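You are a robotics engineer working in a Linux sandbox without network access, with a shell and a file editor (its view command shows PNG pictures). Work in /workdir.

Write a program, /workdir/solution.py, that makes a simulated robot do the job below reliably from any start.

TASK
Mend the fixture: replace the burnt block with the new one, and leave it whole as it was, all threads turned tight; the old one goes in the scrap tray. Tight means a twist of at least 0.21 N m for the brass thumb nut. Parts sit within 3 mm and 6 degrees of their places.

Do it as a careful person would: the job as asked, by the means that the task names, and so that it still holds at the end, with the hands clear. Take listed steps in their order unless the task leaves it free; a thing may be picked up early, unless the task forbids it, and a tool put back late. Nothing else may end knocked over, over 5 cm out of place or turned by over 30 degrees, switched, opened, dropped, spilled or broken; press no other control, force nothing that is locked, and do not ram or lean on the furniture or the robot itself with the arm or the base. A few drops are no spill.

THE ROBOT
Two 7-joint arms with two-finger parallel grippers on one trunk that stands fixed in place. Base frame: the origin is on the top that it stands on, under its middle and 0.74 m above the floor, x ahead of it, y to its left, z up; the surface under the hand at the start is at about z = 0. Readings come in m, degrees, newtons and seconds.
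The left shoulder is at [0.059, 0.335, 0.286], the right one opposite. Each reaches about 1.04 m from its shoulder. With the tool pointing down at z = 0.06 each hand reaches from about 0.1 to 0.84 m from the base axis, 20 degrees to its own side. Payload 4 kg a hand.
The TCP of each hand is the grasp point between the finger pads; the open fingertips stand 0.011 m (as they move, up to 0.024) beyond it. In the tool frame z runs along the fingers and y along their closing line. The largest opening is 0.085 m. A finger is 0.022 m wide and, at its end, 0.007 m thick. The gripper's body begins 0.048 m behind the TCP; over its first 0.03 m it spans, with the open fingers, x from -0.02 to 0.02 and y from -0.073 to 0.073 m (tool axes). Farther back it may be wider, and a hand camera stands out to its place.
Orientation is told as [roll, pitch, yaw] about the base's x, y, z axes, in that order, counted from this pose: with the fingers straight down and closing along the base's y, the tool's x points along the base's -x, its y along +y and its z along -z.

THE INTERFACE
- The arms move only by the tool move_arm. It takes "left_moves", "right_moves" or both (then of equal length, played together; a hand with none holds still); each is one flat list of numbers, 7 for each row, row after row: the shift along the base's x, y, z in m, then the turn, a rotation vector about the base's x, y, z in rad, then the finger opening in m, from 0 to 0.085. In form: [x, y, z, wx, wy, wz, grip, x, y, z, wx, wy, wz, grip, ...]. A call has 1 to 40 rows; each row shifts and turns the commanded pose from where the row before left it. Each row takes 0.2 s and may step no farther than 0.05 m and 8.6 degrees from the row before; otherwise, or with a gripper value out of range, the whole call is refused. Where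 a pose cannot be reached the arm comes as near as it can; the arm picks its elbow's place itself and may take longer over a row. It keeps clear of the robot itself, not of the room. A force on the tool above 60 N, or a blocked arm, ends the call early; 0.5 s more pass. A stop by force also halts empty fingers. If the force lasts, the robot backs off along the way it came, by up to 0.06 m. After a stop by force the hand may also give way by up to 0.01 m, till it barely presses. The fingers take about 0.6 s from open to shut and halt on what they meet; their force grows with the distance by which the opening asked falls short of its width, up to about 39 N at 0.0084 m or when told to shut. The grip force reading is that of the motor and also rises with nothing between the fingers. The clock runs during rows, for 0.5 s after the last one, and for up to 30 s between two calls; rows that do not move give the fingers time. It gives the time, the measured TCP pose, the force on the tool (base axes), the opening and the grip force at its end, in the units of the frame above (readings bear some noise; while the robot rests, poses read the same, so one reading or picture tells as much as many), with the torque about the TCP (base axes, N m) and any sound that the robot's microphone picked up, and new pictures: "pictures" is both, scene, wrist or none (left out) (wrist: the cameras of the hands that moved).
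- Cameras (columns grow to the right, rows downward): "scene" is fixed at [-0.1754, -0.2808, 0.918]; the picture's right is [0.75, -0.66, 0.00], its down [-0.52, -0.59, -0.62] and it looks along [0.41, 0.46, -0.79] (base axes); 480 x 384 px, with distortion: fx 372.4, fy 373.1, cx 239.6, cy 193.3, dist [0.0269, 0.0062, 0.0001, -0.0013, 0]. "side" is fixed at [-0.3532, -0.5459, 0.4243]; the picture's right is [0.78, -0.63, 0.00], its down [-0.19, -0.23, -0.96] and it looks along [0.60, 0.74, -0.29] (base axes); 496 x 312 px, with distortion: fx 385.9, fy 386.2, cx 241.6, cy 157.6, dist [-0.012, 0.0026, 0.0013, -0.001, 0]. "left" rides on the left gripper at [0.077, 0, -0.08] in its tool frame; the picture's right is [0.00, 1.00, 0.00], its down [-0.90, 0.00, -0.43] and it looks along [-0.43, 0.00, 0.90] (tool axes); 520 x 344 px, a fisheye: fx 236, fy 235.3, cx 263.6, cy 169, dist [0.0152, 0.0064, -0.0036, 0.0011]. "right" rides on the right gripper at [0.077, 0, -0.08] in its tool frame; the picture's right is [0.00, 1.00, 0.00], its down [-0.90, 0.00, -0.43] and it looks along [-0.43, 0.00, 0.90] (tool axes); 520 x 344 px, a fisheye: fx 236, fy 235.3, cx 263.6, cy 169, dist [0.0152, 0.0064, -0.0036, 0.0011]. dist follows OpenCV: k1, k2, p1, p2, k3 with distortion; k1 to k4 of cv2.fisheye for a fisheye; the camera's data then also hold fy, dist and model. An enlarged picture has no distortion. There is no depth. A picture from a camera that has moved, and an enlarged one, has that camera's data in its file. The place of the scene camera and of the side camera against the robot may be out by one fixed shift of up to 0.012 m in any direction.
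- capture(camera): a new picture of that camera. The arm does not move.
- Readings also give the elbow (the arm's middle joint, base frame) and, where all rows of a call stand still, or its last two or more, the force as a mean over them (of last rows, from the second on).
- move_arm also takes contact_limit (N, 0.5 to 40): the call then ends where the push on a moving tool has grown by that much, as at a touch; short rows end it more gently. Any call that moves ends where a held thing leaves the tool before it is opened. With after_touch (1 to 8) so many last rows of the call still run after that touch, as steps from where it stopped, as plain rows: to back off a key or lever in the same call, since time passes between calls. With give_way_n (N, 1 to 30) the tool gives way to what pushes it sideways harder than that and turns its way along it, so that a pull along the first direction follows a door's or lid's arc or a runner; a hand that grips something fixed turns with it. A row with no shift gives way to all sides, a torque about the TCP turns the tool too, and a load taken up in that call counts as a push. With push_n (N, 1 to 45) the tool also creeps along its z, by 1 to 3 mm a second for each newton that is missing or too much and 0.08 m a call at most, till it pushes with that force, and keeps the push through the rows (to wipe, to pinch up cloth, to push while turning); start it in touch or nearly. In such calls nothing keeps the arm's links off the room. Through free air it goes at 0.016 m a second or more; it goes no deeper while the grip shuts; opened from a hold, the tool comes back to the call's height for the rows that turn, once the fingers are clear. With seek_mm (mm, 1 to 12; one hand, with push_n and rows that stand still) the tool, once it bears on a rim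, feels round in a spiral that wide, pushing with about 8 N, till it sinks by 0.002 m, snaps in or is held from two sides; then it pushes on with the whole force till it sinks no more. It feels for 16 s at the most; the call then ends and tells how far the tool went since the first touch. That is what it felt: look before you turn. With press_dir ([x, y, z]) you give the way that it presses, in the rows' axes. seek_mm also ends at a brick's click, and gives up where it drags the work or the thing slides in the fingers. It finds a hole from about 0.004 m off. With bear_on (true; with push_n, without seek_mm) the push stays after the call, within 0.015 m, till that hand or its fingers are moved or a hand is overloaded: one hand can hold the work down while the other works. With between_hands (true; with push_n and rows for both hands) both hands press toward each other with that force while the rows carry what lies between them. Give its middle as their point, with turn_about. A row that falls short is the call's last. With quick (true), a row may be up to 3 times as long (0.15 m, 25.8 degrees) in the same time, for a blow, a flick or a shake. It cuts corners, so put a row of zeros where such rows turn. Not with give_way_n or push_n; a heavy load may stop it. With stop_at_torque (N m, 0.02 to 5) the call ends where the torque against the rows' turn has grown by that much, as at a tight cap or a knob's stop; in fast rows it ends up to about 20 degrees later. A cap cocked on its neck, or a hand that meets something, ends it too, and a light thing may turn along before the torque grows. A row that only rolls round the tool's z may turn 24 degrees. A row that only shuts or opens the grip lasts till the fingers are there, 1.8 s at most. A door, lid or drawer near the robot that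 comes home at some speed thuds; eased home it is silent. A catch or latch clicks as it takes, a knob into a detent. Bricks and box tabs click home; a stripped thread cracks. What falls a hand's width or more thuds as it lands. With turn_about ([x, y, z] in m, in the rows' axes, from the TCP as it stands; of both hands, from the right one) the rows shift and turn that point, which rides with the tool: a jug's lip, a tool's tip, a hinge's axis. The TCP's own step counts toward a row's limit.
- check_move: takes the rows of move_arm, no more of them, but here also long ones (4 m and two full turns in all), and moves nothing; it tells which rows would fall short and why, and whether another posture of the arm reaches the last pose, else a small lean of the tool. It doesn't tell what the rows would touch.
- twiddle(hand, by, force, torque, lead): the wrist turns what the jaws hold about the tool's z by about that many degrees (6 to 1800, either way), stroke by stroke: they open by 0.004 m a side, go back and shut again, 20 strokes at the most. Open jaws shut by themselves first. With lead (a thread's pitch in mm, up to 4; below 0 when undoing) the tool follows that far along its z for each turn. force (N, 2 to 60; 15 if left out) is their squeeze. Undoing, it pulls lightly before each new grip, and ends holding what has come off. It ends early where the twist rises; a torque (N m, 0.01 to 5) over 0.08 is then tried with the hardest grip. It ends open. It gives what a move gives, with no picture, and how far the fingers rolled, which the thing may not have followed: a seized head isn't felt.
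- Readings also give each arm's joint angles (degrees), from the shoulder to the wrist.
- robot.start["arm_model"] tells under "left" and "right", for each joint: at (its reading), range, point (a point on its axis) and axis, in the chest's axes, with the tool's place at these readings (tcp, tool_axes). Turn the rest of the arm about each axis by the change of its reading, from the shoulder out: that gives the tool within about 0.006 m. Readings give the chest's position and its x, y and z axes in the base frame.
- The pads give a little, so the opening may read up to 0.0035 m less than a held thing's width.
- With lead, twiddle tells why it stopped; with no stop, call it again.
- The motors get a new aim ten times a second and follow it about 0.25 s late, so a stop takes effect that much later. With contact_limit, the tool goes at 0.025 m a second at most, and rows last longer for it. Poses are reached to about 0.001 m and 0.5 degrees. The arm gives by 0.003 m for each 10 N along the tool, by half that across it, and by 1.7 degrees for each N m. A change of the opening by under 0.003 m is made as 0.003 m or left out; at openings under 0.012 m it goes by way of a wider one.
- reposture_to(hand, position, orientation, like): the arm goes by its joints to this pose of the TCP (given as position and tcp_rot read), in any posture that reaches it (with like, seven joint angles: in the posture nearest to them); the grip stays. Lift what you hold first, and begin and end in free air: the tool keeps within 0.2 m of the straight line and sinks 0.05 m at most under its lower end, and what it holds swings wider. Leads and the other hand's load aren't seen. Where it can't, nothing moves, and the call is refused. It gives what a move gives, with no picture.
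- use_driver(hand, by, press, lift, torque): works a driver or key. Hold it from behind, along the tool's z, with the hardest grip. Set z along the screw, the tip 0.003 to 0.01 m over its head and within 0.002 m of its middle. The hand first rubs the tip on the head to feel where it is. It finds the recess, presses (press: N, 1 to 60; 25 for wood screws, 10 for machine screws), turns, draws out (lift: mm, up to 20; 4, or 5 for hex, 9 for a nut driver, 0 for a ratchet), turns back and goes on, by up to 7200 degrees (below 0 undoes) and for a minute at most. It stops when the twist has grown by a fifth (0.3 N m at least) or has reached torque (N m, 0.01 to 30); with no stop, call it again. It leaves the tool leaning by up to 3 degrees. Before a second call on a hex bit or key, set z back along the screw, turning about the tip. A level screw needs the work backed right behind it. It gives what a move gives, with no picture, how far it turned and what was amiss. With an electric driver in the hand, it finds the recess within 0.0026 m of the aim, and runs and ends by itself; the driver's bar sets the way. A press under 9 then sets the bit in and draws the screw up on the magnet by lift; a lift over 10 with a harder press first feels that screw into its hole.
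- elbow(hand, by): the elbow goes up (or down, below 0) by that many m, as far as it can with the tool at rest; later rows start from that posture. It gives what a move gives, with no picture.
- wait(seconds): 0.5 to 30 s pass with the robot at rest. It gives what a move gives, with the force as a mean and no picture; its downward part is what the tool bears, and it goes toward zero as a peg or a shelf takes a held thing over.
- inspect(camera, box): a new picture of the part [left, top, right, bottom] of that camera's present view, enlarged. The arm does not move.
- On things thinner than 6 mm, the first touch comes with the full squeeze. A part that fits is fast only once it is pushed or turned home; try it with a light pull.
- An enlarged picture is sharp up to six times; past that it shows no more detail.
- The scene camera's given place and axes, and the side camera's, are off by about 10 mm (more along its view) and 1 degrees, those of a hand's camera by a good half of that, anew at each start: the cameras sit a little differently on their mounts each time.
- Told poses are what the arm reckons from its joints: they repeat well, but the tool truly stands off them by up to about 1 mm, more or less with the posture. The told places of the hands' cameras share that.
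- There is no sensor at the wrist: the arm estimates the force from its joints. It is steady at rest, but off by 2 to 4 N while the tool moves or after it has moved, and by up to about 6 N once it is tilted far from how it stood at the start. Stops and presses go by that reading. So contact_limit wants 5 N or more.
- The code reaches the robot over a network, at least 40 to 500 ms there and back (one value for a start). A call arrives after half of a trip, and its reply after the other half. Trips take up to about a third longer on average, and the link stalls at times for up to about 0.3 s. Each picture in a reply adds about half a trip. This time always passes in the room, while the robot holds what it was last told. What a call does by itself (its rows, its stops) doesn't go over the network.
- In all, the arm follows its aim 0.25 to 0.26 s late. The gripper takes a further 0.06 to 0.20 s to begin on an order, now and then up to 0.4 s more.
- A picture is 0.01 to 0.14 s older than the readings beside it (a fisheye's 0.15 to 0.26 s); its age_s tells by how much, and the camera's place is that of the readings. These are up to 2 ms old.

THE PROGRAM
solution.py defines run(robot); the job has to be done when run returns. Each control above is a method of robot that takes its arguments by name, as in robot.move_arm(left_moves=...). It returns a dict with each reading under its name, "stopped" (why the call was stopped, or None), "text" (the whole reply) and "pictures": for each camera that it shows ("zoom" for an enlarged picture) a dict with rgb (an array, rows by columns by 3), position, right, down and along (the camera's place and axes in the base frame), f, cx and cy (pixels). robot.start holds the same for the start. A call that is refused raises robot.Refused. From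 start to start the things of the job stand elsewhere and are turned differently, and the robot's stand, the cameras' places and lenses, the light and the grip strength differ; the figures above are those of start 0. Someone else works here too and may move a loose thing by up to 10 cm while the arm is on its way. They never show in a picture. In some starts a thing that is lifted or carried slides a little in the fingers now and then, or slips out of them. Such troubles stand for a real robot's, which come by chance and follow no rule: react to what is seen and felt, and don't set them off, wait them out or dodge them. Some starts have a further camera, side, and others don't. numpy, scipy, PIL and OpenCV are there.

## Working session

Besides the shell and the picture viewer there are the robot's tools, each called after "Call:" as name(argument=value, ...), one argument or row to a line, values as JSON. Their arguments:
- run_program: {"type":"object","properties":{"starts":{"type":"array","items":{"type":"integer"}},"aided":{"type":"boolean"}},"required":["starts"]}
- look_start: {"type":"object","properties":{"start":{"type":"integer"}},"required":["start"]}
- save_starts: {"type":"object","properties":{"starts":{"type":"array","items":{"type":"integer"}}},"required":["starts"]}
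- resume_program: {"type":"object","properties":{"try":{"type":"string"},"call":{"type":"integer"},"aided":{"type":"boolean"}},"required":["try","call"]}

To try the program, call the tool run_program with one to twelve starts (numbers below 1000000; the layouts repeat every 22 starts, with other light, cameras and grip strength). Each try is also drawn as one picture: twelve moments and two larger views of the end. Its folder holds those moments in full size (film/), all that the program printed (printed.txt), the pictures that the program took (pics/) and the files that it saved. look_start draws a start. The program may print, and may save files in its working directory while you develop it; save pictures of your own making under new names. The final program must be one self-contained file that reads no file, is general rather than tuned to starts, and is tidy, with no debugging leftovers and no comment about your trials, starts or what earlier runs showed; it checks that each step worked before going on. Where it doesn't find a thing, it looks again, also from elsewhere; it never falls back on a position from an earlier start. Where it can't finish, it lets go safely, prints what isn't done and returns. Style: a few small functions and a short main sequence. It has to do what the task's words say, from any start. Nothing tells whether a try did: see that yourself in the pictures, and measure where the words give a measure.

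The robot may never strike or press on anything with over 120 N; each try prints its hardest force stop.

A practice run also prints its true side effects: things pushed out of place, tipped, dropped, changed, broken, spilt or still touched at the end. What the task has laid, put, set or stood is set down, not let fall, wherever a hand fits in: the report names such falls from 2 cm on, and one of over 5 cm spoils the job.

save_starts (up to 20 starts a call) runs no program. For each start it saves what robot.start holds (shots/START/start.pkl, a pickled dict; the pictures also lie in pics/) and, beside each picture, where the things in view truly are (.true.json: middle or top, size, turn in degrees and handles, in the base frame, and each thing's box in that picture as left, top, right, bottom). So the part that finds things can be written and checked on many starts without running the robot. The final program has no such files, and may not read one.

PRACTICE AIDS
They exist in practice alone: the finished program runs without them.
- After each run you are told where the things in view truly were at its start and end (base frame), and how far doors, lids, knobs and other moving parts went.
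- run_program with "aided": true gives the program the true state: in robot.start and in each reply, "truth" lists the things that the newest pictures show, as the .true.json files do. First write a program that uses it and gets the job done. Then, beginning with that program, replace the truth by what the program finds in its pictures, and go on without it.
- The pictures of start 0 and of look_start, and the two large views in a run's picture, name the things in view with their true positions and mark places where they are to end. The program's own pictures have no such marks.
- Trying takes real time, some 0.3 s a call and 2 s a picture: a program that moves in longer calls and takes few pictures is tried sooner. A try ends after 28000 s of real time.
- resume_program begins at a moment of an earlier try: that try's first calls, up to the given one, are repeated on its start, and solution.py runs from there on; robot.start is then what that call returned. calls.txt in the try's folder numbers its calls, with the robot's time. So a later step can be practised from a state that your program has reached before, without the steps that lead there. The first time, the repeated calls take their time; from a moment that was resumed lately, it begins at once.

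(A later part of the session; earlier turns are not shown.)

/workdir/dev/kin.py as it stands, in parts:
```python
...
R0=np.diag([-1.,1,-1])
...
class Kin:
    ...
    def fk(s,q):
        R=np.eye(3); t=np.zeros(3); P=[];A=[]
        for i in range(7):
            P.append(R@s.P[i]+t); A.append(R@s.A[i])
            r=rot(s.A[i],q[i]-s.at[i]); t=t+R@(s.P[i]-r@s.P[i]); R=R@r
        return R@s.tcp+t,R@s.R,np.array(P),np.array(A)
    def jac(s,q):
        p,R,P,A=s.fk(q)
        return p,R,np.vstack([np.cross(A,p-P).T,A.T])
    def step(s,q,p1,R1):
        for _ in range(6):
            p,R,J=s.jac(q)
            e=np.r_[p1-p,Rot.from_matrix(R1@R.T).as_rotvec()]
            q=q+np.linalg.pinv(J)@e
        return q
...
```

View /workdir/dev/v.png

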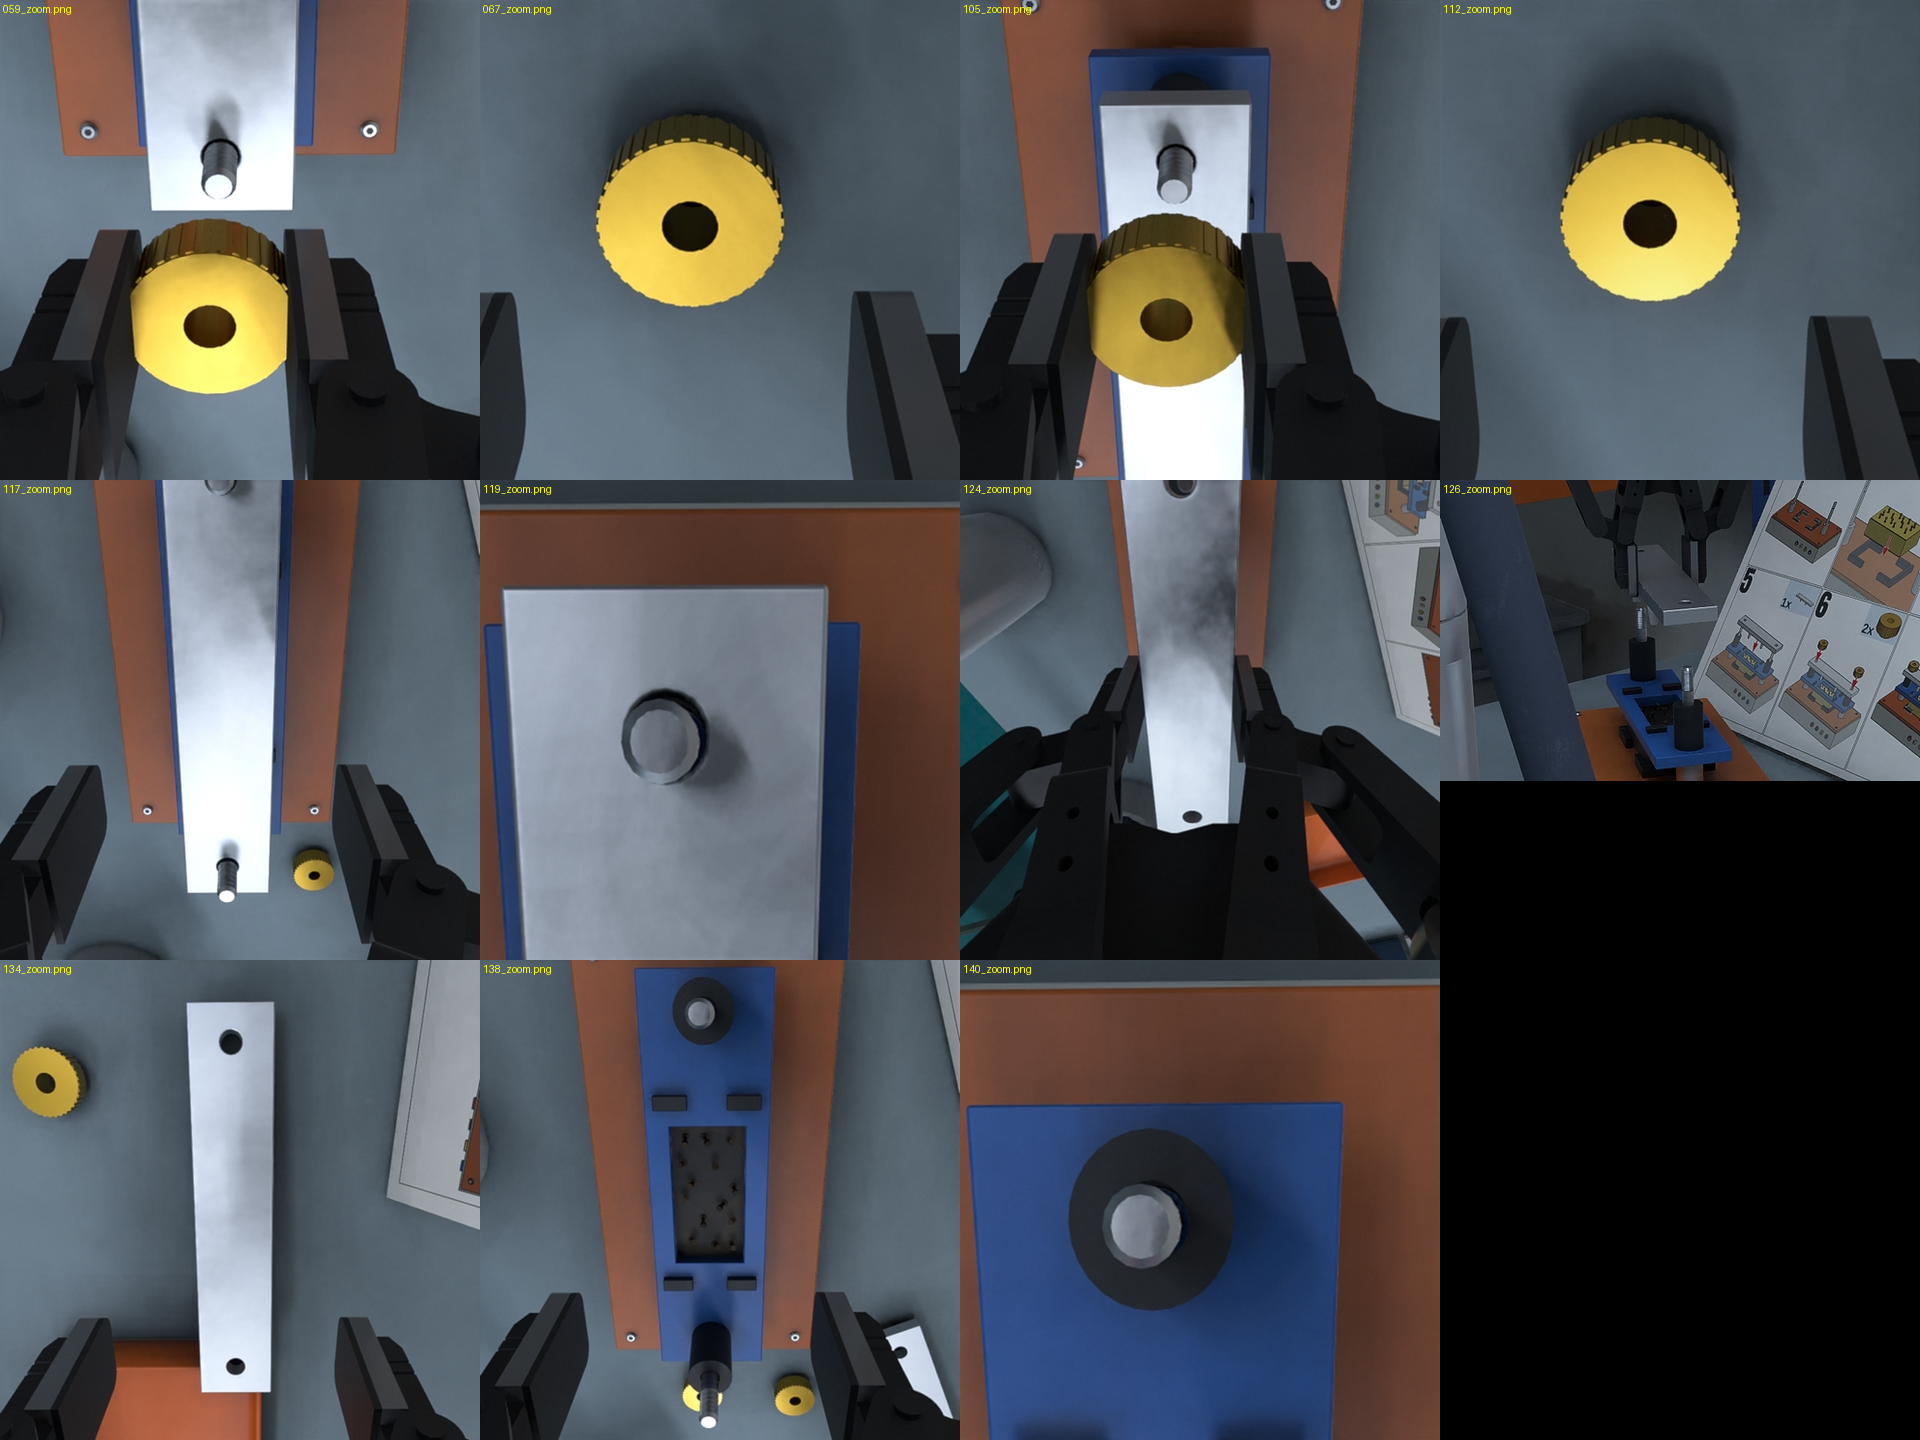

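```bash
cd /workdir
cat > dev/post.py <<'E'
from kin import *
np.set_printoptions(precision=2,suppress=True,linewidth=200)
def canon(k,p,R):
    b=k.P[0]; az=np.arctan2(p[1]-b[1],p[0]-b[0])
    q=np.array([az*k.A[0][2],0.3,0,1.6,0,1.2,0.]); free=[0,1,3,4,5,6]
    pp,RR,P,A=k.fk(q); q[6]=Rot.from_matrix(R@RR.T).as_rotvec()@A[6]
    for _ in range(30):
        pp,RR,J=k.jac(q); e=np.r_[p-pp,Rot.from_matrix(R@RR.T).as_rotvec()]
        d=np.linalg.lstsq(J[:,free],e,rcond=None)[0]; q[free]+=d*min(1,0.4/abs(d).max())
    return q
for s in range(22):
    st=pickle.load(open(f'../shots/{s}/start.pkl','rb'))
    for h,sg in (('left',1),('right',-1)):
        k=Kin(st,h); q=np.radians(st[h+'_joint angles']); p,R,_,_=k.fk(q)
        p1=p.copy(); p1[0]=min(p[0],0.30); p1[2]=max(p[2],0.40)
        for a in np.linspace(0,1,8): q=k.step(q,p+a*(p1-p),R)
        qc=canon(k,np.array([0.29,sg*0.33,0.58]),Rot.from_euler('xyz',[0,20,180],degrees=True).as_matrix()@R0)
        pts=[]
        for a in np.linspace(0,1,21):
            pp,RR,P,A=k.fk(q+a*(qc-q)); pts.append([pp,pp+RR@[0.1,0,-0.08],pp+RR@[0,.075,-.03],pp+RR@[0,-.075,-.03],P[3],P[5]])
        pts=np.array(pts)
        print(s,h[0],np.degrees(q).round(),'maxx',pts[...,0].max(0),'y',(pts[...,1]*sg).max().round(2),(pts[...,1]*sg).min().round(2),'minz',pts[...,2].min().round(2))
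print(np.degrees(qc))
E
cd dev; python3 post.py
```

```text
0 l [ -12.   -2.   25.   92.    1.   91. -143.] maxx [0.32 0.37 0.39 0.3  0.04 0.3 ] y 0.59 0.25 minz 0.4
0 r [ 58.  19.   1.  67.  -0.  94. 123.] maxx [0.37 0.39 0.44 0.3  0.14 0.34] y 0.41 -0.12 minz 0.4
1 l [ 33.   9. -21.  80.   3.  91. 127.] maxx [0.34 0.38 0.3  0.41 0.12 0.31] y 0.41 -0.03 minz 0.4
1 r [  41.  -15.   52.   96.   11.   92. -170.] maxx [ 0.31  0.36  0.3   0.38 -0.01  0.3 ] y 0.53 0.25 minz 0.4
2 l [-87.   4.   3.  85.  -0.  91. -90.] maxx [0.31 0.37 0.36 0.28 0.06 0.24] y 0.75 0.25 minz 0.4
2 r [ 56.  15.   0.  72.  -0.  93. 125.] maxx [0.36 0.39 0.43 0.3  0.13 0.33] y 0.41 -0.09 minz 0.4
3 l [-87.   4.   3.  85.  -0.  91. -90.] maxx [0.31 0.37 0.36 0.28 0.06 0.24] y 0.75 0.25 minz 0.4
3 r [ 59.  18.   3.  67.  -1.  94. 124.] maxx [0.37 0.39 0.44 0.3  0.13 0.34] y 0.41 -0.12 minz 0.4
4 l [-78.   4.  13.  85.  -1.  91. -89.] maxx [0.31 0.37 0.36 0.28 0.06 0.24] y 0.75 0.25 minz 0.4
4 r [ 60.  20.   3.  64.  -1.  95. 123.] maxx [0.37 0.39 0.44 0.3  0.14 0.34] y 0.41 -0.14 minz 0.4
5 l [ 28.  -1.  -9.  85.  -0.  96. 144.] maxx [0.32 0.37 0.3  0.39 0.05 0.3 ] y 0.41 0.07 minz 0.43
5 r [-53. -14. -57.  94. -12.  94. 176.] maxx [ 0.3   0.36  0.37  0.3  -0.01  0.3 ] y 0.41 0.14 minz 0.4
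6 l [ 29.  -4.  -3.  88.  -0.  95. 148.] maxx [0.32 0.36 0.3  0.39 0.04 0.3 ] y 0.41 0.1 minz 0.43
6 r [  7.  -0. -30.  90.  -0.  91. 143.] maxx [0.33 0.37 0.39 0.3  0.05 0.3 ] y 0.41 0.07 minz 0.4
7 l [ 34.   3. -10.  82.   0.  96. 136.] maxx [0.33 0.37 0.3  0.4  0.08 0.3 ] y 0.41 0.03 minz 0.43
7 r [-43. -10. -56.  94.  -9.  92. 167.] maxx [ 0.31  0.36  0.38  0.3  -0.    0.3 ] y 0.41 0.13 minz 0.4
8 l [ 38.   9. -15.  80.   2.  91. 127.] maxx [0.35 0.38 0.3  0.41 0.11 0.31] y 0.41 -0.03 minz 0.4
8 r [ 99. -31.  50.  99.  23. 100. 131.] maxx [0.3  0.36 0.35 0.3  0.1  0.3 ] y 0.54 0.22 minz 0.4
9 l [  26.  -12.   27.   98.    5.   93. -180.] maxx [ 0.31  0.36  0.38  0.3  -0.01  0.3 ] y 0.46 0.25 minz 0.4
9 r [ 39.   9. -13.  80.   2.  91. 128.] maxx [0.35 0.38 0.41 0.3  0.11 0.31] y 0.41 -0.03 minz 0.4
10 l [ 37.   4. -10.  85.   1.  91. 134.] maxx [0.34 0.37 0.3  0.41 0.09 0.31] y 0.41 0.01 minz 0.4
10 r [100. -29.  50.  97.  22. 101. 131.] maxx [0.3  0.36 0.35 0.3  0.1  0.3 ] y 0.53 0.22 minz 0.41
11 l [ 41.  19. -24.  68.   8.  94. 117.] maxx [0.36 0.39 0.3  0.43 0.17 0.33] y 0.41 -0.11 minz 0.4
11 r [  -7.   -5.   24.   94.    2.   91. -149.] maxx [0.32 0.37 0.3  0.39 0.03 0.3 ] y 0.56 0.25 minz 0.4
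12 l [ 84. -31.  50.  99.  24. 101. 147.] maxx [0.3  0.36 0.3  0.34 0.05 0.3 ] y 0.54 0.25 minz 0.4
12 r [ 52.  14.  -3.  73.   1.  93. 125.] maxx [0.36 0.39 0.43 0.3  0.13 0.33] y 0.41 -0.08 minz 0.4
13 l [ -89.   16. -124.   96.   13.   93.  145.] maxx [0.34 0.39 0.3  0.41 0.07 0.35] y 0.44 0.16 minz 0.4
13 r [ 52.  12.  -2.  76.   0.  92. 127.] maxx [0.35 0.38 0.42 0.3  0.12 0.32] y 0.41 -0.07 minz 0.4
14 l [  2.  -2. -31.  91.  -1.  91. 147.] maxx [0.32 0.37 0.3  0.39 0.04 0.3 ] y 0.41 0.08 minz 0.4
14 r [-33.  -9. -49.  94.  -7.  92. 165.] maxx [ 0.31  0.36  0.38  0.3  -0.    0.3 ] y 0.41 0.13 minz 0.4
15 l [-145.  -29.  -65.   91.  -27.  101. -103.] maxx [0.31 0.36 0.37 0.3  0.23 0.3 ] y 0.58 0.14 minz 0.4
15 r [ 59.  18.   3.  67.  -1.  94. 124.] maxx [0.37 0.39 0.44 0.3  0.13 0.34] y 0.41 -0.12 minz 0.4
16 l [ 57. -27.  23. 106.  10.  98. 146.] maxx [ 0.29  0.36  0.28  0.32 -0.04  0.21] y 0.49 0.22 minz 0.4
16 r [ 53.  15.  -2.  72.   1.  93. 125.] maxx [0.36 0.39 0.43 0.3  0.13 0.33] y 0.41 -0.09 minz 0.4
17 l [-114.  -35.  -50.   97.  -27.  106. -118.] maxx [0.3  0.36 0.33 0.3  0.15 0.3 ] y 0.44 0.1 minz 0.4
17 r [ 50.   9.  -2.  79.   0.  91. 128.] maxx [0.35 0.38 0.42 0.3  0.11 0.32] y 0.41 -0.04 minz 0.4
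18 l [-82.   4.   9.  85.  -1.  91. -89.] maxx [0.31 0.37 0.36 0.28 0.06 0.24] y 0.75 0.25 minz 0.4
18 r [ 57.  17.   0.  69.  -0.  94. 123.] maxx [0.37 0.39 0.43 0.3  0.13 0.33] y 0.41 -0.11 minz 0.4
19 l [ 12.  -1. -23.  90.  -1.  92. 145.] maxx [0.32 0.37 0.3  0.39 0.05 0.3 ] y 0.41 0.08 minz 0.41
19 r [ -66.   21. -117.   95.   19.   95.  130.] maxx [0.34 0.39 0.41 0.3  0.11 0.35] y 0.47 0.14 minz 0.39
20 l [ 25.  -6.  -2.  93.  -0.  92. 153.] maxx [0.32 0.36 0.3  0.39 0.03 0.3 ] y 0.41 0.13 minz 0.41
20 r [-14.  -3. -46.  91.  -2.  91. 148.] maxx [0.32 0.37 0.39 0.3  0.03 0.3 ] y 0.4 0.09 minz 0.4
21 l [-59. -16. -51.  96. -13.  94. 188.] maxx [ 0.3   0.36  0.3   0.37 -0.01  0.3 ] y 0.41 0.18 minz 0.4
21 r [ 39.   9. -14.  80.   2.  91. 128.] maxx [0.35 0.38 0.41 0.3  0.11 0.31] y 0.41 -0.03 minz 0.4
[ -0.56 -18.03   0.    72.06  -0.2  105.97   0.47]
```

```bash
cd /workdir; cat > dev/p_arm.py <<'E'
import cv2
import numpy as np
from scipy import ndimage
from scipy.spatial.transform import Rotation

# Poses are [x, y, z, roll, pitch, yaw] in m and rad, counted as the robot tells them.
DOWN = np.diag([-1.0, 1.0, -1.0])
OPEN, TRAVEL_Z = 0.085, 0.205
PILLARS = np.array([[0.06, 0.33], [0.0, 0.0], [0.06, -0.33]])  # left arm, mast, right arm


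class Trouble(Exception):
    """A step did not work."""


def wrap(angle):
    return (angle + np.pi) % (2 * np.pi) - np.pi


def heading(angle):
    return np.array([np.cos(angle), np.sin(angle)])


def axes(pose):
    return Rotation.from_euler('xyz', pose[3:]).as_matrix()


def raised(pose, by):
    return pose + [0, 0, by, 0, 0, 0]


def at_height(pose, z):
    return raised(pose, z - pose[2])


def detour(a, b, depth=2):
    """Points between a and b that lead round the front of the arms' feet and the mast."""
    way = b - a
    for pillar in sorted(PILLARS, key=lambda p: np.linalg.norm(p - a)):
        part = (pillar - a) @ way / max(way @ way, 1e-9)
        off = a + part * way - pillar
        if depth and 0.1 < part < 0.9 and np.linalg.norm(off) < 0.16:
            if (a[1] - pillar[1]) * (b[1] - pillar[1]) < 0:
                off = np.array([way[1], -way[0]]) * np.sign(way[1])
            via = pillar + 0.2 * off / np.linalg.norm(off)
            return detour(a, via, depth - 1) + [via] + detour(via, b, depth - 1)
    return []


class Arm:
    def __init__(self, robot, side):
        self.robot, self.side = robot, side
        model, chest = robot.start['arm_model'][side], np.array(robot.start['chest position'])
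        self.zero, self.limits = np.radians(model['at']), np.radians(model['range'])
        self.points, self.hinges = np.array(model['point']) + chest, np.array(model['axis'])
        self.tool = np.array(model['tcp']) + chest, np.array(model['tool_axes']).T
        self.foot = self.points[0, :2]
        self.sense = 1 if side == 'right' else -1
        self.gap = OPEN
        self.read(robot.start, new_aim=True)

    def read(self, reply, new_aim=False):
        get = lambda name: np.array(reply[self.side + '_' + name])
        self.reply, self.joints = reply, np.radians(get('joint angles'))
        self.force, self.opening = get('force'), float(get('opening'))
        self.pose = self.unwound(np.r_[get('position'), np.radians(get('tcp_rot'))], self.sense * self.joints[6])
        if new_aim or reply['stopped']:
            self.aim = self.pose.copy()
        log('  ', self.side[0], reply['time'], self.pose[:3].round(4), np.degrees(self.pose[3:]).round(1), 'F', self.force, 'o', self.opening, get('gripper_force'), 'q', get('joint angles').round().astype(int), reply['stopped'] or '', *[l for l in reply['text'].split('\n') if not l.startswith(('left', 'right', 'chest', 'time', 'stop'))]) #DBG
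        return not reply['stopped']

    def bearing(self, pose):
        return np.arctan2(pose[1] - self.foot[1], pose[0] - self.foot[0])

    def unwound(self, pose, wrist=0.0):
        """The same pose, its yaw counted so that the last joint stands near that angle."""
        middle = self.bearing(pose) - np.pi + wrist
        return np.r_[pose[:5], middle + wrap(pose[5] - middle)]

    def forward(self, joints):
        turn, shift, points, hinges = np.eye(3), np.zeros(3), [], []
        for point, hinge, angle in zip(self.points, self.hinges, joints - self.zero):
            points.append(turn @ point + shift)
            hinges.append(turn @ hinge)
            step = cv2.Rodrigues(hinge * angle)[0]
            shift, turn = shift + turn @ (point - step @ point), turn @ step
        return turn @ self.tool[0] + shift, turn @ self.tool[1], np.array(points), np.array(hinges)

    def posture(self, pose):
        """Joint angles for a pose with the elbow up, and how far they stay from their ends."""
        bearing, free = self.bearing(pose), [0, 1, 3, 4, 5, 6]
        joints = np.array([self.sense * bearing, 0.3, 0, 1.7, 0, 1.1, self.sense * wrap(pose[5] + np.pi - bearing)])
        for _ in range(25):
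            place, turn, points, hinges = self.forward(joints)
            error = np.r_[pose[:3] - place, cv2.Rodrigues(axes(pose) @ DOWN @ turn.T)[0].ravel()]
            if np.abs(error).max() < 1e-4:
                return joints, np.minimum(joints - self.limits[:, 0], self.limits[:, 1] - joints).min()
            step = np.linalg.lstsq(np.vstack([np.cross(hinges, place - points).T, hinges.T])[:, free], error, rcond=1e-3)[0]
            joints[free] += step * min(1, 0.4 / np.abs(step).max())
        return joints, -1.0

    def rows(self, path, gap, step, turn):
        rows, here = [], self.aim
        for goal in path:
            count = max(np.linalg.norm((goal - here)[:3]) / step, np.abs(goal - here)[3:].sum() / turn)
            poses = np.linspace(here, goal, int(count) + 2)
            turns = Rotation.from_euler('xyz', poses[:, 3:])
            rows += np.c_[np.diff(poses[:, :3].round(4), axis=0), (turns[1:] * turns[:-1].inv()).as_rotvec(),
                          np.full(len(poses) - 1, gap)].tolist()
            here = goal
        return rows

    def play(self, rows, end, **options):
        """Runs the rows; False if they were stopped."""
        self.aim, self.gap = end, rows[-1][6]
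        for i in range(0, len(rows), 40):
            moves = {self.side + '_moves': sum(rows[i:i + 40], [])}
            if not self.read(self.robot.move_arm(**moves, **options)):
                return False
        return True

    def move(self, *path, gap=None, step=0.04, turn=0.14, **options):
        return self.play(self.rows(path, self.gap if gap is None else gap, step, turn), path[-1], **options)

    def grip(self, gap):
        self.move(self.aim, gap=gap)

    def can(self, *path, gap=None):
        rows = self.rows(path, self.gap if gap is None else gap, 0.3, 0.8)
        text = self.robot.check_move(**{self.side + '_moves': sum(rows, [])})['text']
        if 'fall short' in text: log('   check', self.side, path[-1].round(3), text[:150]) #DBG
        return 'fall short' not in text

    def route(self, goal, start=None):
        """Up, across and down to the goal."""
        start, goal = self.aim if start is None else start, self.unwound(goal)
        corners = np.array([start[:2], *detour(start[:2], goal[:2]), goal[:2]])
        covered = np.r_[0, np.cumsum(np.linalg.norm(np.diff(corners, axis=0), axis=1) + 1e-6)]
        a, b = (at_height(p, max(p[2], TRAVEL_Z)) for p in (start, goal))
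        path = [np.r_[corner, (a + part * (b - a))[2:]] for corner, part in zip(corners, covered / covered[-1])]
        return path[int(start[2] >= TRAVEL_Z):] + [goal] * int(goal[2] < TRAVEL_Z)

    def reposture(self, pose):
        self.read(self.robot.reposture_to(hand=self.side, position=pose[:3].tolist(), orientation=np.degrees(wrap(pose[3:])).tolist(),
                                          like=np.degrees(self.posture(pose)[0]).tolist()), new_aim=True)

    def park(self):
        """Draws the hand in and folds the arm up over its own foot, the camera looking at the bench."""
        home = self.unwound(np.r_[self.foot + [0.21, 0], 0.45, 0, 0, np.pi])
        wrist = self.aim[5] + np.pi - self.bearing(self.aim)
        near = np.r_[min(self.aim[0], home[0]), self.aim[1], max(self.aim[2], 0.38), self.aim[3:]]
        self.move(*self.route(home, self.unwound(near, wrist) - [0, 0, 0, 0, 0, 0.25 * wrist]) if 0 else
                  [near - [0, 0, 0, 0, 0, 0.25 * wrist]] + self.route(home, near - [0, 0, 0, 0, 0, 0.25 * wrist]))
        self.reposture(home + [0.02, 0, 0.13, 0, 0.35, 0])
E
cat > dev/dbg.py <<'E'
import time
def log(*a): print(*a)
def truth(arm,name):
    return [t for t in arm.reply.get('truth',[]) if t['name']==name and 'centre' in t]
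E
cat > dev/e6.py <<'E'
def run(robot):
    arms=[Arm(robot,s) for s in ('left','right')]
    for a in arms: a.park()
    for c in ('left','right','scene'): r=robot.capture(camera=c)
    b=[t for t in r['truth'] if t['name']=='new block'][0]; print(b)
    for k in range(6):
        c=np.array(b['centre']); y=np.radians(b['yaw'])
        cands=[]
        for a in arms:
            for f in range(4):
                g=a.unwound(np.r_[c[:2],0.03,0,0,y+f*np.pi/2])
                m=min(a.posture(g)[1],a.posture(at_height(g,TRAVEL_Z))[1])
                if m>0.05: cands.append((f%2,-m,a,g))
        cands.sort(key=lambda t:t[:2])
        for f,m,a,g in cands:
            if a.can(*a.route(g),gap=0.085 if f else 0.06): break
        else:
            print('RESULT none'); return
        a.move(*a.route(raised(g,0.06)),gap=0.085 if f else 0.06)
        a.reply=robot.capture(camera=a.side)
        b2=truth(a,'new block')[0]
        if np.linalg.norm(np.array(b2['centre'])-c)>0.003:
            print('RESULT moved',b['centre'],b['yaw'],b2['centre'],b2['yaw'],k); b=b2; continue
        a.move(g); a.grip(0.02)
        def rel(tag):
            t=truth(a,'new block')
            if not t: print('RESULT lost',tag); return
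            t=t[0]; d=(axes(a.pose)@DOWN).T@(np.array(t['centre'])-a.pose[:3])
            print('REL',k,tag,(d*1000).round(),t['tilt'],round(np.degrees(wrap(np.radians(t['yaw'])-a.pose[5]))),t['centre'],a.opening)
        rel('grip')
        ok=a.move(at_height(g,TRAVEL_Z)); rel('up')
        far=np.r_[0.22,np.sign(c[1])*0.15,TRAVEL_Z,g[3:]]
        if ok: ok=a.move(*a.route(far)); rel('far')
        if ok: ok=a.move(*a.route(raised(g,0.02))); rel('back')
        if ok: ok=a.move(g,contact_limit=12); rel('down')
        a.grip(0.085 if f else 0.06); a.move(at_height(a.aim,0.2))
        for cam in ('scene',a.side): a.reply=robot.capture(camera=cam)
        b=truth(a,'new block')[0]
        if not ok: print('RESULT after',b)
        if b['tilt']>10: return
E
cat dev/dbg.py dev/p_arm.py dev/e6.py > solution.py
```

```text
(no output)
```

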